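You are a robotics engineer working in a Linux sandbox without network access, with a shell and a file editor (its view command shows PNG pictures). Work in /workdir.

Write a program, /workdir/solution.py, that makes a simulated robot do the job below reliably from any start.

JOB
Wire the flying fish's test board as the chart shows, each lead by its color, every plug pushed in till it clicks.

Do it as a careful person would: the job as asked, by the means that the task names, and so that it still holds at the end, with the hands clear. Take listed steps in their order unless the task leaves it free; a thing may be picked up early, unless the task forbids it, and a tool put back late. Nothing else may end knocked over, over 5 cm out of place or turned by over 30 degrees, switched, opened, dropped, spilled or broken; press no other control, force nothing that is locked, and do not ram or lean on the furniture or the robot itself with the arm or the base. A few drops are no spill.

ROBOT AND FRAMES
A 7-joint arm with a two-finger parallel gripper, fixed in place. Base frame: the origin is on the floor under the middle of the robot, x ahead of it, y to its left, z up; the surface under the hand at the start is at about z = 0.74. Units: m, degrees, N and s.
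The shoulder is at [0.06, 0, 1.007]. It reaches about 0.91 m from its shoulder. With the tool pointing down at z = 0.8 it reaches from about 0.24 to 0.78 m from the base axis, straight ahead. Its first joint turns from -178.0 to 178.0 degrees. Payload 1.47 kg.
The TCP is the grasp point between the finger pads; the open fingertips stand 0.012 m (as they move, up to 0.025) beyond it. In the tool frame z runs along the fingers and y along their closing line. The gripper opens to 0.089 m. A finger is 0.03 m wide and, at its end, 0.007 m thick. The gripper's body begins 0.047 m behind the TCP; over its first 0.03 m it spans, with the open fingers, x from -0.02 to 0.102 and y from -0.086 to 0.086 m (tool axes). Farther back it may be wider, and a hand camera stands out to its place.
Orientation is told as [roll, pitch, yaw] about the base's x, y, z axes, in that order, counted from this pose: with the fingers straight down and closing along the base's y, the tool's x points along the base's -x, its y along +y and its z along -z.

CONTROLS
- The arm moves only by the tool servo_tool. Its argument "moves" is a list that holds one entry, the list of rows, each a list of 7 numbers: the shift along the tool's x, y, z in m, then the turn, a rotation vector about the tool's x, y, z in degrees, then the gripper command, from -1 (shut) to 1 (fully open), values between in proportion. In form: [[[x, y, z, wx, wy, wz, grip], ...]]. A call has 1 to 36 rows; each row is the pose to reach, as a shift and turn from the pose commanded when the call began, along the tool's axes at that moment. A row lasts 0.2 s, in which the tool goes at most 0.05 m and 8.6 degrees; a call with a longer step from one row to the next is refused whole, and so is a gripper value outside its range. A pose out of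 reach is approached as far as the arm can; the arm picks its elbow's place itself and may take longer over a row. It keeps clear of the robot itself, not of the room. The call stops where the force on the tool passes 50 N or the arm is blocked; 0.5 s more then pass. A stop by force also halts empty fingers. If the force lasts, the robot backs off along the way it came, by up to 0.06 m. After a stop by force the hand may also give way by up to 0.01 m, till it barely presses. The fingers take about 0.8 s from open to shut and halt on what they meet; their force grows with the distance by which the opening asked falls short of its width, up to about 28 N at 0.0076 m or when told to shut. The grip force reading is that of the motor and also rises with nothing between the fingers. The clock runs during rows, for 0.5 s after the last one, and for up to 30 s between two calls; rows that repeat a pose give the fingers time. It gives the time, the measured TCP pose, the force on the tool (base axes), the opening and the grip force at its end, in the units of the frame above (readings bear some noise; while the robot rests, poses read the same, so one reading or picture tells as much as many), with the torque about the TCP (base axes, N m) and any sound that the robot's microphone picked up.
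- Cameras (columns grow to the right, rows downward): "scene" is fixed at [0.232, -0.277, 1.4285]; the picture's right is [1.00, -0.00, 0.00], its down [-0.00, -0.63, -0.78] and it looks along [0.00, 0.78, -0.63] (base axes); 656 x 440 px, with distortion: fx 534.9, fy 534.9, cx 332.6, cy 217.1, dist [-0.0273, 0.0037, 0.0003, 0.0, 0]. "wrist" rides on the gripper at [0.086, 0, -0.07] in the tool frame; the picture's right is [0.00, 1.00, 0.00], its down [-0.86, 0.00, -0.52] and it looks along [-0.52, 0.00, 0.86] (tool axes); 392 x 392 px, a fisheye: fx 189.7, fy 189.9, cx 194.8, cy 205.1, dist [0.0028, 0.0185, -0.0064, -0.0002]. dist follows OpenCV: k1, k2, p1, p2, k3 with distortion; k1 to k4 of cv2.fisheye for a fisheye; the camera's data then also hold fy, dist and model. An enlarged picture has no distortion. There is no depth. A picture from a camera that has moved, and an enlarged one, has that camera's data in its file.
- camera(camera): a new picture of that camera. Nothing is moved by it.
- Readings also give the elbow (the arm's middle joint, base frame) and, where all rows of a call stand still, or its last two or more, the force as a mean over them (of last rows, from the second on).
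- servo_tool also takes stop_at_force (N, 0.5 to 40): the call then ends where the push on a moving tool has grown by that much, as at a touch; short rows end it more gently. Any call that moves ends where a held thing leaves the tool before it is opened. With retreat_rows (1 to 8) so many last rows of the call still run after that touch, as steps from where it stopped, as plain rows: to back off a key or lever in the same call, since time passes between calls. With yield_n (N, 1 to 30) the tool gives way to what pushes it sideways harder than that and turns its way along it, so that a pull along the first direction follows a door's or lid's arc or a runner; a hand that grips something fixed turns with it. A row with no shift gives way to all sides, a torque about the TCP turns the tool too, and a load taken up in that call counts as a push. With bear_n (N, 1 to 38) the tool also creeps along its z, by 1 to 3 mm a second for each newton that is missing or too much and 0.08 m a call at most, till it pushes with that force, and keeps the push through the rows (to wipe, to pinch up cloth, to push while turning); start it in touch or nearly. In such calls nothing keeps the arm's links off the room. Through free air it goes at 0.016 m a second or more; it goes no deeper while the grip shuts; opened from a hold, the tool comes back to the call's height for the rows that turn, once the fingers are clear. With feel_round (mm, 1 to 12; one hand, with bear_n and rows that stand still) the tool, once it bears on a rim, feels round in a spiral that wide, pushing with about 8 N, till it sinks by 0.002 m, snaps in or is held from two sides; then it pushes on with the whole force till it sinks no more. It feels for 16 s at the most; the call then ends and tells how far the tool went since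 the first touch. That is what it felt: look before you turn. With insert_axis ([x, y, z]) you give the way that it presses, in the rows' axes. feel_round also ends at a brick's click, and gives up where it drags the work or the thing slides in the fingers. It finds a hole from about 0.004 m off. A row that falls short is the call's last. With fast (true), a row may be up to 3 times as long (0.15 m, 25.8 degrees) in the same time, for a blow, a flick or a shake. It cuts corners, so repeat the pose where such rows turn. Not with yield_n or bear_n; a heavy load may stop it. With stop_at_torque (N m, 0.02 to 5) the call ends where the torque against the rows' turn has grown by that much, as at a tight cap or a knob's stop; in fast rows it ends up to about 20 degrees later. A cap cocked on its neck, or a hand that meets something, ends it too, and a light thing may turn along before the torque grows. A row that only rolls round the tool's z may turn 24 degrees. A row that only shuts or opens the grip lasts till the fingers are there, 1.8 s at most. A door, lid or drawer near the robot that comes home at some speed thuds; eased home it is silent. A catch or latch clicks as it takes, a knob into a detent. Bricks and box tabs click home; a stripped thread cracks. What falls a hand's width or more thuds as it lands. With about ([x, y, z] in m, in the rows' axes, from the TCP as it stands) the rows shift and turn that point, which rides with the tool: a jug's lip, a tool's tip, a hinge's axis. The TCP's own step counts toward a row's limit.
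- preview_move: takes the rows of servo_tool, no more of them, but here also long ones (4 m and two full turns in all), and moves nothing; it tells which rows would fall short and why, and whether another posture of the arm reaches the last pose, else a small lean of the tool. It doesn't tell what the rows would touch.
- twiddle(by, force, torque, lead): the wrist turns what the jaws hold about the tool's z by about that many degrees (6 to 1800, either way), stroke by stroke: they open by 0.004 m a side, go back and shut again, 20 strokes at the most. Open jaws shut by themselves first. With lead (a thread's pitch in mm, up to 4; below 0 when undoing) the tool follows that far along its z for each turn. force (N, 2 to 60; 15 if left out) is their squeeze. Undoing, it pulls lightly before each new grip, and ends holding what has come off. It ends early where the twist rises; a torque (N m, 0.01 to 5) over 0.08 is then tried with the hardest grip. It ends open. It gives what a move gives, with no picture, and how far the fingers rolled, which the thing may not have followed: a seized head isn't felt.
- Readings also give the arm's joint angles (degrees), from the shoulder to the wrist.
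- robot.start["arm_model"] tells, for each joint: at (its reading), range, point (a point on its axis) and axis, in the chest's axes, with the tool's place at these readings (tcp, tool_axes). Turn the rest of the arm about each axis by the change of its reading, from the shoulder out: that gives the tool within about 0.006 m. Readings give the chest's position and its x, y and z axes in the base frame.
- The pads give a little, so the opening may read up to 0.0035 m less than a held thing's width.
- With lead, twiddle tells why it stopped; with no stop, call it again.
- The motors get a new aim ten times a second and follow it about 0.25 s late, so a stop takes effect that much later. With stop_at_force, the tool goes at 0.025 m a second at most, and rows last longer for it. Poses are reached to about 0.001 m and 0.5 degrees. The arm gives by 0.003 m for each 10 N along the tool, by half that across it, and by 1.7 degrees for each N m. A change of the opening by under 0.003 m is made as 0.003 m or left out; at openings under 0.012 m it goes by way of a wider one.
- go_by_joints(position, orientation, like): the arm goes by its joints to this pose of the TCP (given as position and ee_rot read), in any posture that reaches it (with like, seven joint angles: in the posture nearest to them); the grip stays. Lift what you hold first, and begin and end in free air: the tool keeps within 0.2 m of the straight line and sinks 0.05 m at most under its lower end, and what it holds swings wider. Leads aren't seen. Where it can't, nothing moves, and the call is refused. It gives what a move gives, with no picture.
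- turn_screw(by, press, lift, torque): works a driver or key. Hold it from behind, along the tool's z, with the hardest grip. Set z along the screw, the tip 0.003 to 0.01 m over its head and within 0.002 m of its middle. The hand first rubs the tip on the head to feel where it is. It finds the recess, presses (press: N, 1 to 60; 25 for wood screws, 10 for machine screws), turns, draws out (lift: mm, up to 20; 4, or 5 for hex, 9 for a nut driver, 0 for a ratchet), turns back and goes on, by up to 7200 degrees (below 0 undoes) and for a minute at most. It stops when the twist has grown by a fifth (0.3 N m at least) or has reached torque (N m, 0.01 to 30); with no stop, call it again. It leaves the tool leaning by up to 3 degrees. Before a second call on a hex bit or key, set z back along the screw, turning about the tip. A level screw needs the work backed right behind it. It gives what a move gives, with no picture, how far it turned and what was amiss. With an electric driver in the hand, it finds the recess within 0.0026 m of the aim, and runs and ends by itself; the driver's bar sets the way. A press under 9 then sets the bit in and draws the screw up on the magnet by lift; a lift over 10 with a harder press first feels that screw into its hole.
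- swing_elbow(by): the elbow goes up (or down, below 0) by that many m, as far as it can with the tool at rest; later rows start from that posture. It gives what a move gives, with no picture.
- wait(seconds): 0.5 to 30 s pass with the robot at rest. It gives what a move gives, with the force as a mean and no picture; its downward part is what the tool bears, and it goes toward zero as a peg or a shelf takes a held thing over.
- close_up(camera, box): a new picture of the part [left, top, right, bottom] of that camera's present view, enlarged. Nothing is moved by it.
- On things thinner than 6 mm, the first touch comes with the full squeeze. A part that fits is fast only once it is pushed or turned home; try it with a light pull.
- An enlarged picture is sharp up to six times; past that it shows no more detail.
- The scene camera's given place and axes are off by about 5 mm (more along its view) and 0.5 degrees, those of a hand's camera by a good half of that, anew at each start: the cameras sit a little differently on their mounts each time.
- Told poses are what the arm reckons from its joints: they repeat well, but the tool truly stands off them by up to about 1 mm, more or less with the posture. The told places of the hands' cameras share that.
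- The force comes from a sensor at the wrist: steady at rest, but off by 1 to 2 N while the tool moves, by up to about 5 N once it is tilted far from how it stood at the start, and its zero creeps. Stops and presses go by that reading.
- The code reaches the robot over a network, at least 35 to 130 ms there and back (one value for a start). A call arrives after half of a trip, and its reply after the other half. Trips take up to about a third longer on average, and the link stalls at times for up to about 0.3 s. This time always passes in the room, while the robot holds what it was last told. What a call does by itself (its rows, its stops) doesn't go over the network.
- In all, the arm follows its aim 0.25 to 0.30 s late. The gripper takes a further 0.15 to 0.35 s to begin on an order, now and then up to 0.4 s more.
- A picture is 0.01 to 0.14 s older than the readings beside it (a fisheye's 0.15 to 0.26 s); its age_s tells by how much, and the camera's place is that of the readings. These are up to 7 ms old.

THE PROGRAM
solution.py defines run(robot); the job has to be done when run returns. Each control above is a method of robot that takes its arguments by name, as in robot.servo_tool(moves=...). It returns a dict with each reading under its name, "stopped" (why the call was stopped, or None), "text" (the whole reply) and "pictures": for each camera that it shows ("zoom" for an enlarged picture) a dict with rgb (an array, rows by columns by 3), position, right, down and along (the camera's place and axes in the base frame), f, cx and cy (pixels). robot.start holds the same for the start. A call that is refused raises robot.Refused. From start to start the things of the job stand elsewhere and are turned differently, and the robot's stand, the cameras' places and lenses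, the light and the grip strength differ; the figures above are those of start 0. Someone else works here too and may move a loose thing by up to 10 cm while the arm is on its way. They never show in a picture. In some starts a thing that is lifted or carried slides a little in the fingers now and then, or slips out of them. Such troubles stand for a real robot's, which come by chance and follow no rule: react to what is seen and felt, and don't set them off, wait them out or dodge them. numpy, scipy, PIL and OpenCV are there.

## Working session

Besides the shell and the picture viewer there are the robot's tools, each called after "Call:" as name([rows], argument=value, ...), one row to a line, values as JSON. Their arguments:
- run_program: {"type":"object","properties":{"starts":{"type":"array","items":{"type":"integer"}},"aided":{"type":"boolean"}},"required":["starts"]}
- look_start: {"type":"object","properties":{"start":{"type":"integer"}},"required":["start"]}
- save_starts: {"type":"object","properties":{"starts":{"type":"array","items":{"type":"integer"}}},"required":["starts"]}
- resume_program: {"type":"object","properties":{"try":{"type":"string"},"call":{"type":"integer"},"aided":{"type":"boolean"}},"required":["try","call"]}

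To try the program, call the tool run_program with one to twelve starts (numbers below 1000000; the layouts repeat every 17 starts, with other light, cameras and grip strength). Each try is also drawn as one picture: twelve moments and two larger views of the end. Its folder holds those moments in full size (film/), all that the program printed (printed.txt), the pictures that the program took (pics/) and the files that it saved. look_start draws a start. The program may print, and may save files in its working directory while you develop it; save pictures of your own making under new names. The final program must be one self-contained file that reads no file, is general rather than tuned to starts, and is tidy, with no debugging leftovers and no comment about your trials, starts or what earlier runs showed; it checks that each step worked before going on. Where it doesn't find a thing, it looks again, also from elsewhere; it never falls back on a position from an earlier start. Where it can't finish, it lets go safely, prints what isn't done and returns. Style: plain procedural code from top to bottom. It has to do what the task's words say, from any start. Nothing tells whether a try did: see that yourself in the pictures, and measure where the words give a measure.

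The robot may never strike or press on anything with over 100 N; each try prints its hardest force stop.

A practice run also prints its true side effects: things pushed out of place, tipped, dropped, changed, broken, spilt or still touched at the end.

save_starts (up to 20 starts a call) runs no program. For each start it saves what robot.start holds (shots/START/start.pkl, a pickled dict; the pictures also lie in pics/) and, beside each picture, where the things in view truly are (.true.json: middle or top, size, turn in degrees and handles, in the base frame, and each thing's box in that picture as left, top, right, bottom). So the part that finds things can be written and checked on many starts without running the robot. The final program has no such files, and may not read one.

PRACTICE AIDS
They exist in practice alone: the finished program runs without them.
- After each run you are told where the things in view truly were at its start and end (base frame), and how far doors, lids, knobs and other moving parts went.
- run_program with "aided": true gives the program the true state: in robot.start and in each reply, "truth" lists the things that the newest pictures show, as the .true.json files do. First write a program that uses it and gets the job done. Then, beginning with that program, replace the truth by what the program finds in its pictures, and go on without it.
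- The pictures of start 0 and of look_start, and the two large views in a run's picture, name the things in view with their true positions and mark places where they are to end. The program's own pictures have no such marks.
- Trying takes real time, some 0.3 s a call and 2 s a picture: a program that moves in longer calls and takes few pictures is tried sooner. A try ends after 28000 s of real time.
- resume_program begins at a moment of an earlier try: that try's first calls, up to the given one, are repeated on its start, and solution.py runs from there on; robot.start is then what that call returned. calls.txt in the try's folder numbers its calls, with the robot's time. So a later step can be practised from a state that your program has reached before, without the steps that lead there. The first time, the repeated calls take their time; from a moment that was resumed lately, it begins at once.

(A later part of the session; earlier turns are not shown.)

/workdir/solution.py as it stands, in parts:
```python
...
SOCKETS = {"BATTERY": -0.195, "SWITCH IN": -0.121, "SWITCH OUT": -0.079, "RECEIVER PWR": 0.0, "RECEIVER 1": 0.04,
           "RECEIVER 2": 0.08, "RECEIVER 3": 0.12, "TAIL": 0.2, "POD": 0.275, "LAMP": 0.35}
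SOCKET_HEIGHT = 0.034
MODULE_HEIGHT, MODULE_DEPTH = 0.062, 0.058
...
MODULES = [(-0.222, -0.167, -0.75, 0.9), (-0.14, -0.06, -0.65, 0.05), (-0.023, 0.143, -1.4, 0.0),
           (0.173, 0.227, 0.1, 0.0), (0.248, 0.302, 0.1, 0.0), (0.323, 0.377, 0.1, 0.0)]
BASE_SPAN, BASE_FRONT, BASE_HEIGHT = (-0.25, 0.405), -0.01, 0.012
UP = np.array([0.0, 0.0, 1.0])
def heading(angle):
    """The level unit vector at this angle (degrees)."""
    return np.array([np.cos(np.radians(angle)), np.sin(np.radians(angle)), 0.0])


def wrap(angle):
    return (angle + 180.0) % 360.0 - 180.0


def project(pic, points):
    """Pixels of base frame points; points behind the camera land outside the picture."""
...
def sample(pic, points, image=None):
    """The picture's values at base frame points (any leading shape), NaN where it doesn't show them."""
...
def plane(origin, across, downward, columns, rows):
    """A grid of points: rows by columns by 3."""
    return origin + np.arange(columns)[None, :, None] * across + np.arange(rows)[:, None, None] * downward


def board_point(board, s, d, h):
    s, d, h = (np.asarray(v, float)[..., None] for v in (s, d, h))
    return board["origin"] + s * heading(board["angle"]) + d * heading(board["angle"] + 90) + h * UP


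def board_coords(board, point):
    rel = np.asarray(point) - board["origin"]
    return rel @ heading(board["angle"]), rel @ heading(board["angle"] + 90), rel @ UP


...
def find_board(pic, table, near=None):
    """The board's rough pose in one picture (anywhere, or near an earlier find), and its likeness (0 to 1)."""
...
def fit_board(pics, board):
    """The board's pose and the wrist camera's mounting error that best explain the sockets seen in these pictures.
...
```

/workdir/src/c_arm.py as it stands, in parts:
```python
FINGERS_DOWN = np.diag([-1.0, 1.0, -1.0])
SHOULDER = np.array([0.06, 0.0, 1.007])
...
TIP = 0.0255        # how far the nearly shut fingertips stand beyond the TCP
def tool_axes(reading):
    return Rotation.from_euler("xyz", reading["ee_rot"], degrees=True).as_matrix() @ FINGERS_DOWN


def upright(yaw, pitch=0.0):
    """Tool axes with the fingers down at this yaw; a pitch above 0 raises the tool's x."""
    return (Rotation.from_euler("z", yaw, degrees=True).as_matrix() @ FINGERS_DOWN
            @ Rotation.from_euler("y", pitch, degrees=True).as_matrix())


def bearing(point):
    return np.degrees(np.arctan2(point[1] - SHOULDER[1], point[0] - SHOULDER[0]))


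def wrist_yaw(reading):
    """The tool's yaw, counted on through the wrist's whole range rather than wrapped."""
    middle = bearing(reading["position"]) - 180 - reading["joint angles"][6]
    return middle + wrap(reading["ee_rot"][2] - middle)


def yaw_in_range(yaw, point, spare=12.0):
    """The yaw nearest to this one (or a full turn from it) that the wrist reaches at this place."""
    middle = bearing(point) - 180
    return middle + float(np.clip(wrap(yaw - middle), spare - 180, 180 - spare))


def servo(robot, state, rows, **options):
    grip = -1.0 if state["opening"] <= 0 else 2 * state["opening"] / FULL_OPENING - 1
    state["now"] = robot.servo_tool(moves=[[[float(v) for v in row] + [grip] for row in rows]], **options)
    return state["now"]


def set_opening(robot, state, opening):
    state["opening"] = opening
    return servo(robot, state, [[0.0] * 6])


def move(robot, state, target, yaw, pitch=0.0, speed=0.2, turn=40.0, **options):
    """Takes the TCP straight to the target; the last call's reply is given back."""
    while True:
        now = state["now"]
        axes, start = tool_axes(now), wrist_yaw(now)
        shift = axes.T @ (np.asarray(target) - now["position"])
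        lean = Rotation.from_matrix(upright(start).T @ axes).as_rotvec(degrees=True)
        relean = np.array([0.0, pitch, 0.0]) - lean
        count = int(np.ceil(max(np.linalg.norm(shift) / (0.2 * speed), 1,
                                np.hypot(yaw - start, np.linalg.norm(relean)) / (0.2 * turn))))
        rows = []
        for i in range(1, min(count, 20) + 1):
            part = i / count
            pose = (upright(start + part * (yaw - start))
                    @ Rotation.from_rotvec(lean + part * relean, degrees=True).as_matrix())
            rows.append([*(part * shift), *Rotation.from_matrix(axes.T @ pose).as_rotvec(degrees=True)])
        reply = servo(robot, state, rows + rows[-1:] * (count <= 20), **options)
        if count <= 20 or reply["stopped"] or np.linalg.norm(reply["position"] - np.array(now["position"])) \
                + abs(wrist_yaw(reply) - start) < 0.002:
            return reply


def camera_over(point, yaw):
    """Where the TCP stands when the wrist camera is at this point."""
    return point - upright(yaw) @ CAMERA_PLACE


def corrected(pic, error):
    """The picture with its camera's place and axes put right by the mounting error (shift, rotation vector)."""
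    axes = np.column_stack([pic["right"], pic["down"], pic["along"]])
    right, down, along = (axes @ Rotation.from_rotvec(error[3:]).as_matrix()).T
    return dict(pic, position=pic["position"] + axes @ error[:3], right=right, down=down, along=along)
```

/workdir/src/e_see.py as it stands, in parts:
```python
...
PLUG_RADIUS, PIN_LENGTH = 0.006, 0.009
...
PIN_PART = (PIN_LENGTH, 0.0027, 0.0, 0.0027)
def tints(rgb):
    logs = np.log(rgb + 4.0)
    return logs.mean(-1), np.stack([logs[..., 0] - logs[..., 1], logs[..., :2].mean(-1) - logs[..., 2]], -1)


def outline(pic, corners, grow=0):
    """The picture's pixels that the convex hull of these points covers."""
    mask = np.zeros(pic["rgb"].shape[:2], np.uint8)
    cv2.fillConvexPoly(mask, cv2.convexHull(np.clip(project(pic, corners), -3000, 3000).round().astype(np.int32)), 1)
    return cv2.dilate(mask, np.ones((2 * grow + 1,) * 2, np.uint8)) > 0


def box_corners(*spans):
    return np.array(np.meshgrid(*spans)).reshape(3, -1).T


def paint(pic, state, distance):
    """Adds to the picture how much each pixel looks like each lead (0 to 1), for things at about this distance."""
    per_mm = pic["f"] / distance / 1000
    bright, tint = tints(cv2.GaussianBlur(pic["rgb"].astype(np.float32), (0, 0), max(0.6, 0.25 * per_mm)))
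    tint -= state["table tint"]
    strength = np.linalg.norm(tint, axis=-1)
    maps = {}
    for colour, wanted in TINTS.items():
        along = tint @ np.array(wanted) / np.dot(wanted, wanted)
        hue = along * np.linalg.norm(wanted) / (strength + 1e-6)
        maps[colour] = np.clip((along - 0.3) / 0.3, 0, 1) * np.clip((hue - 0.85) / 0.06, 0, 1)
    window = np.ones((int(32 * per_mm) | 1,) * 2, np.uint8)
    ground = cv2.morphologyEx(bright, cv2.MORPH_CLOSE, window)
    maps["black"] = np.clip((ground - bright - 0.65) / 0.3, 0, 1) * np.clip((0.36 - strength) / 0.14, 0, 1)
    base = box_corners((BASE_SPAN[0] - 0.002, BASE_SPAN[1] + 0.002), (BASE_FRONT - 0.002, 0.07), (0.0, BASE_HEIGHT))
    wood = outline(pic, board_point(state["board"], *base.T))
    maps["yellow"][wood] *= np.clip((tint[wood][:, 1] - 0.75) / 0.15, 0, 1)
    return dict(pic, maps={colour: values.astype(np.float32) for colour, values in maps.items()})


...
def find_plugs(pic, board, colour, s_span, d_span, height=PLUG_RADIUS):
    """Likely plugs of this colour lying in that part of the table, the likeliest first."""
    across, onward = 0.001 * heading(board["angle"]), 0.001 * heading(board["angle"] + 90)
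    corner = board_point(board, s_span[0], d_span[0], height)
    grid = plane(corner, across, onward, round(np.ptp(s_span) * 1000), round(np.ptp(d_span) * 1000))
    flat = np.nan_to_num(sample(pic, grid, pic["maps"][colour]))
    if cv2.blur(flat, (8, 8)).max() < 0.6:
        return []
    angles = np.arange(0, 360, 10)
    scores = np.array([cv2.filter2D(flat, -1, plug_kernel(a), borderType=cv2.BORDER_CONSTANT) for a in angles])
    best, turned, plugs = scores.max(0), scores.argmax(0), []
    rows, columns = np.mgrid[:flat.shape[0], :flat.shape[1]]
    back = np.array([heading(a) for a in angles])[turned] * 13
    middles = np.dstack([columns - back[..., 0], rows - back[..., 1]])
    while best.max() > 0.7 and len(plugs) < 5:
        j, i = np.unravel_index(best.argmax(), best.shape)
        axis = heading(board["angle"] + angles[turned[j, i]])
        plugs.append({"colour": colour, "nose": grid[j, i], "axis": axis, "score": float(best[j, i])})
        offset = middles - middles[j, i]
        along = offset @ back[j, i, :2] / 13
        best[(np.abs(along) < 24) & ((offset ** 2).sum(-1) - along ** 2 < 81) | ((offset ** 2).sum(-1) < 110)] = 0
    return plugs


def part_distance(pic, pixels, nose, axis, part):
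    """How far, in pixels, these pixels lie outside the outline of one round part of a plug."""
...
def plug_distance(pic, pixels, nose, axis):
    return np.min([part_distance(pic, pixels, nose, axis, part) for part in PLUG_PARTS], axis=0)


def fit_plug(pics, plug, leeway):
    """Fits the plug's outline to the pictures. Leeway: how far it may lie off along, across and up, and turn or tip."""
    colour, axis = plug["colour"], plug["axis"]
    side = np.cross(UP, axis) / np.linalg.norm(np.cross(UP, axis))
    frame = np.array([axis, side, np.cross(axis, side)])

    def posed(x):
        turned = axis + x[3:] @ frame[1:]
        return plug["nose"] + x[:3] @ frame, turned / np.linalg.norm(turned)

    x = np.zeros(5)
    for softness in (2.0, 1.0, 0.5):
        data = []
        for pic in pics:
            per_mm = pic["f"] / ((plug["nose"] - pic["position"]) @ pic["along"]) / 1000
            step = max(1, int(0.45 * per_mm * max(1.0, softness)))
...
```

```bash
cd /workdir; python3 - <<'E'
s=open('src/e_see.py').read()
s=s.replace('''    colour, axis = plug["colour"], plug["axis"]
    side = np.cross(UP, axis) / np.linalg.norm(np.cross(UP, axis))
    frame = np.array([axis, side, np.cross(axis, side)])

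    def posed(x):
        turned = axis + x[3:] @ frame[1:]''','''    colour, frame = plug["colour"], plug_frame(plug["axis"])

    def posed(x):
        turned = frame[0] + x[3:] @ frame[1:]''')
s=s.replace('''def fit_plug(''','''def plug_frame(axis):
    """Rows: along the plug, level to its left, and up from it."""
    side = np.cross(UP, axis) / np.linalg.norm(np.cross(UP, axis))
    return np.array([axis, side, np.cross(axis, side)])


def fit_plug(''')
s=s.replace("best[(np.abs(along) < 24) &","best[(along > -42) & (along < 24) &")
s=s.replace('''np.clip((ground - bright - 0.65) / 0.3, 0, 1)''','''np.clip((ground - bright - (0.8 if per_mm > 2 else 0.65)) / 0.3, 0, 1)''')
s=s.replace("while best.max() > 0.7 and","while best.max() > 0.8 and")
open('src/e_see.py','w').write(s)
s=open('src/c_arm.py').read()
s=s.replace('''def upright(yaw, pitch=0.0):
    """Tool axes with the fingers down at this yaw; a pitch above 0 raises the tool's x."""
    return (Rotation.from_euler("z", yaw, degrees=True).as_matrix() @ FINGERS_DOWN
            @ Rotation.from_euler("y", pitch, degrees=True).as_matrix())''','''def upright(yaw, lean=(0.0, 0.0, 0.0)):
    """Tool axes with the fingers down at this yaw, then leant by a rotation vector (degrees) in these axes."""
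    return (Rotation.from_euler("z", yaw, degrees=True).as_matrix() @ FINGERS_DOWN
            @ Rotation.from_rotvec(lean, degrees=True).as_matrix())''')
a=s.index('def move('); b=s.index('def camera_over')
s=s[:a]+'''def move(robot, state, target, yaw, lean=(0.0, 0.0, 0.0), speed=0.2, turn=40.0, **options):
    """Takes the TCP straight to the target, in as many calls as it needs; gives the last reply."""
    for _ in range(40):
        now = state["now"]
        axes, start = tool_axes(now), wrist_yaw(now)
        shift = axes.T @ (np.asarray(target) - now["position"])
        leaning = Rotation.from_matrix(upright(start).T @ axes).as_rotvec(degrees=True)
        angle = np.hypot(yaw - start, np.linalg.norm(lean - leaning))
        count = int(np.ceil(max(np.linalg.norm(shift) / (0.2 * speed), angle / (0.2 * turn), 1)))
        rows = []
        for part in np.arange(1, min(count, 20) + 1) / count:
            pose = upright(start + part * (yaw - start), leaning + part * (lean - leaning))
            rows.append([*(part * shift), *Rotation.from_matrix(axes.T @ pose).as_rotvec(degrees=True)])
        reply = servo(robot, state, rows + rows[-1:] * (count <= 20), **options)
        stuck = np.linalg.norm(np.subtract(reply["position"], now["position"])) < 0.002 and abs(wrist_yaw(reply) - start) < 2
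        if count <= 20 or reply["stopped"] or stuck:
            break
    return state["now"]


'''+s[b:]
open('src/c_arm.py','w').write(s)
E
cat > src/f_look.py <<'E'


TRAVEL_HEIGHT = 0.115       # of the TCP over the table: the fingertips then clear everything on the board
STATIONS = (-0.27, -0.05, 0.17, 0.39)


def close_look(robot, state, points):
    """An enlarged, calibrated and painted wrist picture that shows these points."""
    now, mount = state["now"], state["mount"]
    axes = tool_axes(now)
    view = dict(mount, position=now["position"] + axes @ mount["position"],
                **{name: axes @ mount[name] for name in ("right", "down", "along")})
    view = corrected(view, state["error"])
    pixels = np.clip(project(view, points), 2, np.array(mount["rgb"].shape[1::-1]) - 2)
    box = [int(v) for v in (*pixels.min(0), *np.ceil(pixels.max(0)))]
    pic = corrected(robot.close_up(camera="wrist", box=box)["pictures"]["zoom"], state["error"])
    return paint(pic, state, (np.mean(points, 0) - pic["position"]) @ pic["along"])


def travel(robot, state, target, yaw):
    """Goes to the target with an empty hand, rising clear of the board first."""
    floor = state["board"]["origin"][2] + TRAVEL_HEIGHT
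    here = np.array(state["now"]["position"])
    if here[2] < floor - 0.01:
        move(robot, state, np.append(here[:2], floor), wrist_yaw(state["now"]))
    return move(robot, state, np.append(target[:2], max(target[2], floor)), yaw)


def locate_board(robot, state):
    """Finds the board roughly, measures the table's height, then calibrates on the sockets. Tells if that worked."""
    table = state["board"]["origin"][2]
    for attempt in range(5):
        if attempt:
            place = SHOULDER + 0.42 * heading(bearing(robot.start["position"]) + (0, 0, 45, -45, -90)[attempt]) + 0.12 * UP
            move(robot, state, place, bearing(place) - (25 if attempt > 1 else 90))
        pics = [robot.camera(camera=name)["pictures"][name] for name in ("scene", "wrist")[:1 + (attempt > 0)]]
        board, likeness = max((find_board(pic, table) for pic in pics), key=lambda found: found[1])
        if likeness < (0.6 if attempt == 0 else 0.5):
            continue
        place = board_point(board, 0.075, -0.16, 0.4)
        move(robot, state, camera_over(place, bearing(place) - 25), bearing(place) - 25)
        pic = robot.camera(camera="wrist")["pictures"]["wrist"]
        state["board"], likeness = find_board(pic, table, board)
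        log("board", state["board"], likeness)  #D
        if likeness < 0.6:
            continue
        front = plane(board_point(state["board"], -0.2, -0.22, 0.0), 0.005 * heading(board["angle"]),
                      0.005 * heading(board["angle"] + 90), 110, 40)
        state["table tint"] = np.nanmedian(tints(sample(pic, front))[1], (0, 1))
        feel_table(robot, state, pic)
        if calibrate(robot, state):
            return True
    return False


def feel_table(robot, state, pic):
    """Measures the table's height with a light touch at the barest of some spots in front of the board."""
    board = state["board"]

    def unevenness(spot):
        patch = sample(pic, plane(spot - [0.03, 0.03, 0], 0.002 * heading(0), 0.002 * heading(90), 31, 31))
        return np.nan_to_num(np.ptp(np.log(patch + 4), axis=(0, 1)).max(), nan=9.0)

    spots = [board_point(board, s, d, 0.0) for s in np.arange(-0.2, 0.36, 0.03) for d in (-0.09, -0.12, -0.15, -0.18)]
    spot = min(spots, key=unevenness)
    yaw = bearing(spot) - 25
    move(robot, state, spot + (TIP + 0.03) * UP, yaw)
    reply = move(robot, state, spot + (TIP - 0.03) * UP, yaw, speed=0.015, stop_at_force=2.0)
    if reply["stopped"]:
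        board["origin"][2] = reply["position"][2] - TIP
    log("table", board["origin"][2])  #D


def calibrate(robot, state):
    """Views the sockets from three sides, and fits the board's pose and the wrist camera's mounting to that."""
    board, pics = state["board"], []
    views = ([(s, -0.12, bearing(board_point(board, s, -0.04, 0.0)) - 25) for s in (-0.14, 0.06, 0.27)]
             + [(s, -0.11, board["angle"]) for s in (0.22, 0.02, -0.2)]
             + [(s, -0.11, board["angle"] - 180) for s in (-0.1, 0.12, 0.34)])
    for s, d, yaw in views:
        place = board_point(board, s, d, 0.185)
        yaw = yaw_in_range(yaw, place)
        travel(robot, state, camera_over(place, yaw), yaw)
        pics.append(robot.camera(camera="wrist")["pictures"]["wrist"])
    state["board"], state["error"], sightings = fit_board(pics, board)
    log("calibrated", state["board"], state["error"], len(sightings), len(set(sightings)))  #D
    return len(sightings) >= 18 and len(set(sightings)) >= 8


def socket_point(state, name, depth=0.0):
    return board_point(state["board"], SOCKETS[name], depth, SOCKET_HEIGHT)


def survey(robot, state):
    """Looks down on the table along the board. Gives the loose plugs, and unlists seated ones that have come out."""
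    board, found, views = state["board"], [], []
    yaw = board["angle"] - 90
    here = board_coords(board, state["now"]["position"])[0]
    for s in STATIONS[::1 if here < np.mean(STATIONS) else -1]:
        place = board_point(board, s, -0.09, 0.3)
        state["opening"] = 0.0 if state["now"]["position"][2] > board["origin"][2] + 0.1 else state["opening"]
        travel(robot, state, camera_over(place, yaw), yaw_in_range(yaw, place))
        pic = close_look(robot, state, board_point(board, [s - 0.14, s + 0.14, s, s], [-0.14, -0.14, 0.0, -0.28], 0.0))
        views.append((s, pic))
        for colour, *sockets in CHART:
            if not all(name in state["seated"] for name in sockets):
                found += [dict(plug, pic=pic) for plug in find_plugs(pic, board, colour, (s - 0.2, s + 0.2), (-0.34, -0.006))]
    state["views"] = views
    log("survey")  #D
    for name, colour in list(state["seated"].items()):
        pic = min(views, key=lambda view: abs(view[0] - SOCKETS[name]))[1]
        body = np.array([socket_point(state, name, d) for d in np.linspace(-0.024, -0.006, 10)])
        filled = np.nan_to_num(sample(pic, body, pic["maps"][colour])).mean()
        log("   seated", name, filled) if filled < 0.9 else None  #D
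        if filled < 0.35:
            del state["seated"][name]
    loose = []
    for plug in sorted(found, key=lambda plug: -plug["score"]):
        middle = plug["nose"] - 0.013 * plug["axis"]
        taken = [socket_point(state, name, -0.013) for name, colour in state["seated"].items() if colour == plug["colour"]]
        taken += [other["nose"] - 0.013 * other["axis"] for other in loose if other["colour"] == plug["colour"]]
        apart = [np.linalg.norm(np.diff(project(plug["pic"], [middle, point]), axis=0)) for point in taken]
        per_metre = np.linalg.norm(np.diff(project(plug["pic"], [middle, middle + plug["axis"] * 0.01]), axis=0)) / 0.01
        if len(taken) < 2 and plug["score"] > 0.95 and all(gap > 0.011 * per_metre for gap in apart):
            loose.append(plug)
    return loose
E
cat > src/g_pick.py <<'E'


NOSE_IN_HAND = np.array([0.021, 0.0, TIP - PLUG_RADIUS])
# One side of the nearly shut hand, from the fingertip up: how far it stands out beyond the pad, its z, its half width.
FINGER_OUTLINE = np.array([(0.0, TIP, 0.015), (0.0075, TIP, 0.015), (0.0075, 0.0175, 0.015), (0.014, 0.0175, 0.015),
                           (0.014, -0.012, 0.015), (0.018, -0.018, 0.01), (0.029, -0.029, 0.007), (0.052, -0.038, 0.007)])


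def hand_points(opening):
    """Points on the underside of the hand and its camera, in the tool frame."""
    steps = np.arange(0, len(FINGER_OUTLINE) - 0.99, 0.2)
    out, z, half = (np.interp(steps, np.arange(len(FINGER_OUTLINE)), column) for column in FINGER_OUTLINE.T)
    fingers = [np.stack([x * half, side * (opening / 2 + out), z], 1) for x in (-1, -0.33, 0.33, 1) for side in (-1, 1)]
    return np.vstack(fingers + [box_corners((-0.02, 0.02), (-0.05, 0.0, 0.05), (-0.045,)),
                                box_corners((0.075, 0.102), (-0.017, 0.0, 0.017), (-0.058,))])


def clearance(state, points):
    """The least distance from these points to the board and to what is plugged into it."""
    blocks = [(*BASE_SPAN, BASE_FRONT, 0.07, BASE_HEIGHT + 0.001)]
    blocks += [(left, right, 0.0, MODULE_DEPTH, MODULE_HEIGHT) for left, right, _, _ in MODULES]
    blocks += [(left, right, 0.036, MODULE_DEPTH, MODULE_HEIGHT + 0.016) for left, right, _, _ in MODULES[1:]]
    blocks += [(SOCKETS[name] - 0.006, SOCKETS[name] + 0.006, -0.04, 0.0, SOCKET_HEIGHT + 0.006) for name in state["seated"]]
    left, right, front, back, top = np.array(blocks).T[:, :, None]
    s, d, h = board_coords(state["board"], points)
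    gaps = np.array([np.maximum(left - s, s - right), np.maximum(front - d, d - back), h - top])
    return (np.linalg.norm(np.maximum(gaps, 0), axis=0) + np.minimum(gaps.max(0), 0)).min()


def clutter_map(pic, plug, table):
    """Where other cables lie round the plug: a millimetre a cell, the nose at row 30 and column 75."""
    along, side, _ = plug_frame(plug["axis"] * [1, 1, 0] / np.linalg.norm(plug["axis"][:2]))
    corner = np.append(plug["nose"][:2], table + 0.004) - 0.075 * along - 0.03 * side
    grid = plane(corner, 0.001 * along, 0.001 * side, 120, 61)
    pixels = project(pic, grid.reshape(-1, 3))
    per_mm = pic["f"] / ((plug["nose"] - pic["position"]) @ pic["along"]) / 1000
    outside = np.minimum(plug_distance(pic, pixels, plug["nose"], plug["axis"]),
                         part_distance(pic, pixels, plug["nose"], plug["axis"], PIN_PART)).reshape(61, 120) / per_mm
    clutter = np.zeros((61, 120))
    for colour, values in pic["maps"].items():
        flat = np.nan_to_num(sample(pic, grid, values))
        if colour == plug["colour"]:
            flat[outside < 2.0] = 0
            flat[24:37, :40] = 0
        elif colour == "black":
            flat[(outside > -1.0) & (outside < 3.0)] = 0
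            flat[26:35, 73:87] = 0
        clutter = np.maximum(clutter, flat)
    return clutter


def plan_grip(state, pic, plug):
    """The cheapest way to set the fingers down round a plug without landing on a cable or touching the board.

    They may land ahead of their place or behind it and slide there, which pushes crossing cables away."""
    table = state["board"]["origin"][2]
    clutter = clutter_map(pic, plug, table)
    along, side, _ = plug_frame(plug["axis"] * [1, 1, 0] / np.linalg.norm(plug["axis"][:2]))
    facing = np.degrees(np.arctan2(along[1], along[0])) - 180
    yaw = yaw_in_range(facing, plug["nose"], 8.0)
    askew = 0.03 * np.radians(abs(wrap(yaw - facing)))
    options = []
    for left in (8.5, 11.0, 14.0):
        for right in (8.5, 11.0, 14.0):
            rows = np.arange(61) - 30
            under = (rows > left - 2) & (rows < left + 9) | (rows < 2 - right) & (rows > -right - 9)
            between = (rows <= left - 2) & (rows >= 2 - right)
            for ahead in (0, 6, 12, 18, 24, 30, 36, -8, -16, -24, -32):
                columns = slice(37 + ahead, 72 + ahead)
                cost = clutter[under, columns].sum() + 0.7 * clutter[between, columns].sum()
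                cost += (0.3 * ahead + 4) * (ahead > 0) + (10 - 0.4 * ahead) * (ahead < 0)
                cost += 0.8 * (abs(left - 11) + abs(right - 11))
                if ahead:
                    cost += 0.1 * clutter[between, 37:72].sum()
                for roll in (0, -5, 5, -10, 10):
                    options.append((cost + 1.5 * abs(roll), left / 1000 + askew, right / 1000 + askew, ahead / 1000, roll))
    for cost, left, right, ahead, roll in sorted(options):
        axes, hand = upright(yaw, (roll, 0, 0)), hand_points(left + right)
        lowest = table - (hand @ axes[2]).min()
        place = plug["nose"] - axes @ NOSE_IN_HAND
        place[2] = max(lowest, place[2] - 0.001)
        landing = place + ahead * along + (left - right) / 2 * side
        if min(clearance(state, where + hand @ axes.T) for where in (place, landing)) > 0.0015:
            return {"cost": cost, "yaw": yaw, "lean": (roll, 0, 0), "opening": left + right, "place": place,
                    "landing": landing, "ahead": ahead, "along": along, "lowest": lowest}
    return None


def inspect_plug(robot, state, plug):
    """Finds the plug afresh in two close views and fits its pose. Gives it and the view from above, or None."""
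    board, pics = state["board"], []
    facing = np.degrees(np.arctan2(plug["axis"][1], plug["axis"][0])) - 180
    yaw = yaw_in_range(facing, plug["nose"])
    along, side, _ = plug_frame(plug["axis"])
    side = side * (1 if side @ heading(board["angle"] + 90) < 0 else -1)
    middle = plug["nose"] - 0.015 * along
    for aside in (0.07, 0.0):
        travel(robot, state, camera_over(middle + 0.02 * along + aside * side + 0.18 * UP, yaw), yaw)
        pics.append(close_look(robot, state, middle + 0.05 * np.array([along, -along, side, -side])))
    s, d, _ = board_coords(board, middle)
    seen = find_plugs(pics[1], board, plug["colour"], (s - 0.07, s + 0.07), (d - 0.07, d + 0.07))
    seen = [one for one in seen if np.linalg.norm(one["nose"] - 0.015 * one["axis"] - middle) < 0.025]
    if not seen:
        return None
    fitted = fit_plug(pics, seen[0], np.array([0.02, 0.02, 0.01, 0.5, 0.2]))
    dump("inspect", pics, fitted)  #D
    log("   fit", plug["colour"], board_coords(board, fitted["nose"]), fitted["axis"], "score", fitted["score"], fitted["filled"], fitted["misfit"], truth_error(state, fitted))  #D
    return (fitted, pics[1]) if fitted["filled"] > 0.5 else None


def grip_plug(robot, state, plug, plan):
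    """Sets the fingers down as planned and shuts them. Tells whether they hold just a plug."""
    yaw, lean, landing, place = plan["yaw"], plan["lean"], plan["landing"], plan["place"].copy()
    outward = -upright(yaw, lean)[:, 2]
    state["opening"] = plan["opening"]
    move(robot, state, landing + 0.075 * outward, yaw, lean)
    move(robot, state, landing + 0.016 * outward, yaw, lean)
    flat = place[2] < plan["lowest"] + 0.002
    reply = move(robot, state, landing - (0.004 if flat else 0.0) * outward, yaw, lean, speed=0.012, stop_at_force=2.0)
    short = reply["position"][2] - plan["lowest"]
    log("   down", reply["position"] - landing, "short", short, bool(reply["stopped"]), reply["ft_force"])  #D
    if reply["position"][2] > place[2] + 0.003:
        return False
    if np.linalg.norm(landing - place) > 0.004:
        place[2] = reply["position"][2] + 0.0007
        move(robot, state, np.append(reply["position"][:2], place[2]), yaw, lean)
        if plan["ahead"] < 0:
            move(robot, state, place + 0.02 * plan["along"], yaw, lean, speed=0.025, stop_at_force=6.0)
        move(robot, state, place, yaw, lean, speed=0.025, stop_at_force=6.0)
    width = set_opening(robot, state, 0.0)["grip_width"]
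    log("   width", width, state["now"]["ft_force"])  #D
    return 0.0095 < width < 0.0135


def let_go(robot, state):
    """Opens a little and draws the fingers straight out."""
    now = set_opening(robot, state, max(0.02, state["now"]["grip_width"] + 0.006) if state["opening"] == 0 else state["opening"])
    axes, yaw = tool_axes(now), wrist_yaw(now)
    lean = Rotation.from_matrix(upright(yaw).T @ axes).as_rotvec(degrees=True)
    move(robot, state, now["position"] - 0.06 * axes[:, 2], yaw, lean, speed=0.08)
E
cat > src/h_plug.py <<'E'


CARRY_HEIGHT = 0.075        # of the TCP over the table


def holding(state):
    return 0.009 < state["now"]["grip_width"] < 0.015


def carry(robot, state, target, yaw, lean=(0.0, 0.0, 0.0)):
    """Moves the held plug, stopping if its cable pulls. Tells whether it arrived, still held."""
    reply = move(robot, state, target, yaw, lean, speed=0.05, turn=25.0, stop_at_force=5.0)
    log("   carry stopped", reply["stopped"], reply["ft_force"], reply["grip_width"]) if reply["stopped"] or not holding(state) else None  #D
    return holding(state) and np.linalg.norm(reply["position"] - target) < 0.005


def lift_clear(robot, state):
    """Lifts the held plug to the carrying height, and away from the board."""
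    board, now = state["board"], state["now"]
    s, d, _ = board_coords(board, now["position"])
    return carry(robot, state, board_point(board, s, min(d, -0.07), CARRY_HEIGHT), wrist_yaw(now))


def plug_in_hand(robot, state, colour):
    """The held plug's nose and axis in the tool frame, from a close view; None if no plug shows."""
    axes, tcp = tool_axes(state["now"]), np.array(state["now"]["position"])
    pic = close_look(robot, state, tcp + box_corners((-0.02, 0.042), (-0.016, 0.016), (0.02,)) @ axes.T)
    fingers = [box_corners((-0.017, 0.017), (side * 0.005, side * 0.03), (-0.03, TIP + 0.002)) for side in (-1, 1)]
    pic["fingers"] = outline(pic, tcp + fingers[0] @ axes.T) | outline(pic, tcp + fingers[1] @ axes.T)
    guesses = []
    for x in np.arange(0.006, 0.042, 0.002):
        for tip in range(-40, 41, 10):
            nose = tcp + axes @ [x, 0.0, NOSE_IN_HAND[2] - x * np.tan(np.radians(tip))]
            axis = axes @ [np.cos(np.radians(tip)), 0.0, -np.sin(np.radians(tip))]
            lines = nose + plane(np.zeros(3), -0.002 * axis, 0.008 * axes[:, 1], 22, 2) + 0.01 * axis - 0.004 * axes[:, 1]
            seen = np.nan_to_num(sample(pic, lines, pic["maps"][colour])).mean(0)
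            guesses.append((seen[4:19].sum() - seen[:4].sum() - seen[20:].sum() - 0.02 * abs(tip), len(guesses), nose, axis))
    _, _, nose, axis = max(guesses)
    plug = fit_plug([pic], {"colour": colour, "nose": nose, "axis": axis}, np.array([0.02, 0.002, 0.004, 0.03, 0.3]))
    dump("hand", [pic], plug)  #D
    nose, axis = axes.T @ (plug["nose"] - tcp), axes.T @ plug["axis"]
    log("   in hand", nose, "tip", np.degrees(-np.arcsin(axis[2])), plug["filled"], plug["misfit"], truth_error(state, plug))  #D
    return (nose, axis) if plug["filled"] > 0.5 else None


def push_in(robot, state, name, nose, axis):
    """Sets the held plug's pin before the socket and pushes it home. Tells whether it clicked there."""
    board = state["board"]
    inward = heading(board["angle"] + 90)
    yaw = yaw_in_range(board["angle"] - 90, socket_point(state, name))
    lean = (0.0, np.degrees(np.arcsin(axis[2])), 0.0)
    home = socket_point(state, name) - upright(yaw, lean) @ (nose * [1, 0, 1]) + state["aim"]
    if not carry(robot, state, home - 0.03 * inward + 0.015 * UP, yaw, lean):
        return False
    for force, radius in ((28, 4), (38, 7)):
        if not carry(robot, state, home - (PIN_LENGTH + 0.003) * inward, yaw, lean):
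            return False
        before = state["now"]
        reply = servo(robot, state, [[0.0] * 6] * 5, bear_n=force, feel_round=radius,
                      insert_axis=[float(v) for v in tool_axes(before).T @ inward])
        reached = reply["position"] + tool_axes(reply) @ nose - socket_point(state, name)
        log("   push", name, "t", reply["time"] - before["time"], "nose", reached @ np.c_[heading(board["angle"]), inward, UP], reply.get("heard"), reply["ft_force"], reply.get("mean force"), reply["ee_rot"], reply["stopped"])  #D
        if "snap" in reply["text"] and reached @ inward > -0.005:
            return True
        if not holding(state):
            return False
    return False


def put_down(robot, state):
    """Lays the held plug on the nearest bare spot of the table."""
    board, now = state["board"], state["now"]
    yaw, spots = wrist_yaw(now), []
    here = board_coords(board, now["position"])
    for s in here[0] + np.arange(-0.15, 0.151, 0.015):
        pic = min(state["views"], key=lambda view: abs(view[0] - s))[1]
        taken = np.max(list(pic["maps"].values()), axis=0)
        for d in np.arange(-0.2, -0.089, 0.015):
            spot = board_point(board, s, d, 0.0)
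            patch = plane(spot - 0.04 * heading(yaw) - 0.026 * heading(yaw + 90), 0.002 * heading(yaw), 0.002 * heading(yaw + 90), 36, 27)
            covered = np.nan_to_num(sample(pic, patch, taken), nan=1.0).mean()
            spots.append((covered + 0.2 * np.hypot(s - here[0], d - here[1]), s, d))
    _, s, d = min(spots)
    log("   put down at", s, d)  #D
    if holding(state):
        carry(robot, state, board_point(board, here[0], min(here[1], -0.06), here[2]), yaw)
        carry(robot, state, board_point(board, s, d, max(here[2], 0.05)), yaw)
        low = np.append(state["now"]["position"][:2], board["origin"][2] + TIP + 0.001)
        move(robot, state, low, yaw, speed=0.02, stop_at_force=3.0)
    let_go(robot, state)
E
cat > src/i_run.py <<'E'


CHART = [("red", "BATTERY", "SWITCH IN"), ("black", "SWITCH OUT", "RECEIVER PWR"), ("yellow", "RECEIVER 1", "POD"),
         ("blue", "RECEIVER 2", "TAIL"), ("green", "RECEIVER 3", "LAMP")]


def choose(state, loose):
    """The plug to take next and its socket: uncovered plugs first, begun leads next, then those nearest the board."""
    board, options = state["board"], []
    for plug in loose:
        plug.update(fit_plug([plug["pic"]], plug, np.array([0.01, 0.01, 0.0003, 0.3, 0.01])))
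        plan = plan_grip(state, plug["pic"], plug)
        plug["cost"] = 150 if plan is None else min(plan["cost"], 100)
        plug["cost"] += sum(40 for spot in state["failed"] if np.linalg.norm(spot - plug["nose"]) < 0.015)
    for colour, *sockets in CHART:
        free = [name for name in sockets if name not in state["seated"]]
        plugs = [plug for plug in loose if plug["colour"] == colour]
        for plug in plugs:
            others = [other for other in plugs if other is not plug]
            s, d, _ = board_coords(board, plug["nose"])
            cost = plug["cost"] - 150 * d - 25 * (len(free) == 1)
            name = min(free, key=lambda name: abs(SOCKETS[name] - s))
            if others:
                mean_axis = plug["axis"] + others[0]["axis"]
                on_left = np.cross(mean_axis, plug["nose"] - others[0]["nose"])[2] > 0
                name = free[0 if on_left else 1]
                cost += 0.4 * others[0]["cost"]
                cost += 150 * max(0.0, np.linalg.norm(others[0]["nose"] - socket_point(state, name)) - 0.25)
            log("   option", colour, name, (s, d), "score", plug["score"], "grip", plug["cost"], "cost", cost)  #D
            options.append((cost, len(options), plug, name))
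    return min(options)[2:]


def wire_plug(robot, state, plug, name):
    """Takes one plug from the table to its socket. Tells whether it clicked in; the hand ends empty either way."""
    board = state["board"]
    found = inspect_plug(robot, state, plug)
    plan = found and plan_grip(state, found[1], found[0])
    log("   plan", plan and {k: v for k, v in plan.items() if k in ("cost", "yaw", "lean", "opening", "ahead")})  #D
    if not plan:
        return False
    if not grip_plug(robot, state, found[0], plan):
        let_go(robot, state)
        return False
    before = board_point(board, SOCKETS[name], -0.08, CARRY_HEIGHT)
    if lift_clear(robot, state) and carry(robot, state, before, yaw_in_range(board["angle"] - 90, before)):
        held = plug_in_hand(robot, state, plug["colour"])
        if held and held[0][0] > 0.0165 and abs(held[1][2]) < 0.26 and push_in(robot, state, name, *held):
            let_go(robot, state)
            return True
    put_down(robot, state)
    return False


def run(robot):
    start = robot.start
    axes, camera = tool_axes(start), start["pictures"]["wrist"]
    mount = dict(camera, position=axes.T @ (camera["position"] - start["position"]),
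                 **{name: axes.T @ camera[name] for name in ("right", "down", "along")})
    state = {"now": start, "opening": 0.0, "mount": mount, "board": {"origin": 0.74 * UP}, "seated": {}, "failed": [],
             "aim": np.zeros(3)}
    begin(robot, state)  #D
    if "error" not in state:  #D
      if not locate_board(robot, state):
        print("Not done: the board was not found.")
        return
    for _ in range(16):
        checkpoint(state)  #D
        loose = survey(robot, state)
        if len(state["seated"]) == len(SOCKETS) or not loose:
            break
        plug, name = choose(state, loose)
        log("TAKE", plug["colour"], name)  #D
        if wire_plug(robot, state, plug, name):
            state["seated"][name] = plug["colour"]
        else:
            log("   FAILED")  #D
            state["failed"].append(plug["nose"])
    missing = [name for name in SOCKETS if name not in state["seated"]]
    print("Not done: no plug in " + ", ".join(missing) + "." if missing else "All ten plugs are in.")
    finish(state)  #D
E
cat > src/z_debug.py <<'E'


import pickle, os
DBG = {"n": 0, "calls": 0, "f": None}
def fmt(v):
    if isinstance(v, dict): return "{" + ", ".join(k + ":" + fmt(x) for k, x in v.items()) + "}"
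    if isinstance(v, (list, tuple, np.ndarray)): return "[" + " ".join(fmt(x) for x in v) + "]"
    if isinstance(v, (float, np.floating)): return ("%.4f" if abs(v) < 0.7 else "%.3f" if abs(v) < 2 else "%.1f") % v
    return str(v)
def log(*a):
    DBG["f"].write("%5.0f c%-4d" % (DBG["state"]["now"]["time"], DBG["calls"]) + " ".join(fmt(x) for x in a) + "\n"); DBG["f"].flush()
def slim(pic): return {k: v for k, v in pic.items() if k != "maps"}
def dump(tag, pics, plug):
    DBG["n"] += 1
    st = DBG["state"]
    pickle.dump({"pics": [slim(p) for p in pics], "plug": {k: v for k, v in plug.items() if k != "pic"}, "time": st["now"]["time"],
                 "state": {k: st[k] for k in ("board", "table tint", "seated", "error")}, "now": {k: v for k, v in st["now"].items() if k != "pictures"}},
                open("d%03d_%s.pkl" % (DBG["n"], tag), "wb"))
def truth_error(state, plug):
    T = [t for t in DBG.get("truth", []) if t["name"] == plug["colour"] + " plug"]
    if not T: return ""
    m = plug["nose"] - 0.014 * plug["axis"]; t = min(T, key=lambda t: np.linalg.norm(t["centre"] - m))
    return "err " + fmt(plug_frame(plug["axis"]) @ (m - t["centre"])) + " tilt %s" % t["tilt"]
def begin(robot, state):
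    DBG["f"] = open("log.txt", "w"); DBG["state"] = state
    for name in ("servo_tool", "camera", "close_up", "wait", "preview_move", "go_by_joints"):
        def wrapped(*a, _f=getattr(robot, name), **k):
            r = _f(*a, **k); DBG["calls"] += 1
            if r.get("truth"): DBG["truth"] = r["truth"]
            if r.get("heard") and not k.get("feel_round"): log("   HEARD", r["heard"])
            return r
        setattr(robot, name, wrapped)
    if RESUME:
        saved = pickle.loads(RESUME); state.update(saved); DBG["calls"] = saved["calls"]
def checkpoint(state):
    if "views" in state: dump("survey", [p for s, p in state["views"]], {})
    pickle.dump(dict({k: v for k, v in state.items() if k not in ("now", "views", "mount")}, calls=DBG["calls"]), open("cp%d.pkl" % DBG["calls"], "wb"))
    log("checkpoint")
def finish(state):
    checkpoint(state); print("failed attempts", len(state["failed"]))
E
cat > build.sh <<'E'
#!/bin/bash
# build.sh [checkpoint.pkl] : development build;  build.sh final : without the debug lines
cd /workdir
if [ "$1" = final ]; then cat src/[a-y]_*.py | grep -v '#D$' > solution.py
else cat src/[a-z]_*.py > solution.py
python3 -c "
import sys
print('RESUME =', repr(open(sys.argv[1],'rb').read()) if len(sys.argv)>1 else None)" $1 >> solution.py
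fi
python3 -m py_compile solution.py
E
chmod +x build.sh; ./build.sh
```

```text
(no output)
```

Call:
run_program(starts=[1], aided=true)

```text
start 1: the program ran to its end; ended at 664 s after 342 calls; force stops 0; side effects: none; picture: runs/011_start1/film.png
truly, at the start (base frame, m): red lead middle [0.176, 0.449, 0.743]; red plug middle [0.198, 0.345, 0.746], turned -153.0 degrees; red plug middle [0.246, 0.369, 0.746], turned -153.0 degrees; black lead middle [0.411, 0.366, 0.743]; black plug middle [0.316, 0.414, 0.746], turned 49.0 degrees; black plug middle [0.352, 0.455, 0.746], turned 49.0 degrees; yellow lead middle [0.538, 0.025, 0.743]; yellow plug middle [0.469, 0.105, 0.746], turned 26.0 degrees; yellow plug middle [0.517, 0.129, 0.746], turned 26.0 degrees; blue lead middle [0.323, 0.263, 0.743]; blue plug middle [0.399, 0.188, 0.746], turned -120.0 degrees; blue plug middle [0.426, 0.235, 0.746], turned -120.0 degrees; green lead middle [0.479, 0.275, 0.743]; green plug middle [0.522, 0.203, 0.746], turned -155.0 degrees; green plug middle [0.571, 0.226, 0.746], turned -155.0 degrees; wiring chart middle [0.731, 0.515, 0.873], turned -45.0 degrees
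truly, at the end (base frame, m): red lead middle [0.217, 0.477, 0.759]; red plug middle [0.314, 0.521, 0.775], turned -45.0 degrees; red plug middle [0.262, 0.574, 0.774], turned -45.0 degrees; black lead middle [0.411, 0.366, 0.743]; black plug middle [0.316, 0.414, 0.746], turned 49.0 degrees; black plug middle [0.352, 0.455, 0.746], turned 49.0 degrees; yellow lead middle [0.456, 0.267, 0.758]; yellow plug middle [0.429, 0.408, 0.774], turned -44.0 degrees; yellow plug middle [0.595, 0.242, 0.774], turned -45.0 degrees; blue lead middle [0.423, 0.265, 0.758]; blue plug middle [0.536, 0.29, 0.775], turned -46.0 degrees; blue plug middle [0.453, 0.376, 0.774], turned -45.0 degrees; green lead middle [0.557, 0.141, 0.756]; green plug middle [0.645, 0.186, 0.774], turned -45.0 degrees; green plug middle [0.581, 0.242, 0.749], turned -60.0 degrees; wiring chart middle [0.731, 0.515, 0.873], turned -45.0 degrees
Not done: no plug in SWITCH OUT, RECEIVER PWR, RECEIVER 2, RECEIVER 3, TAIL, LAMP.
failed attempts 12
```

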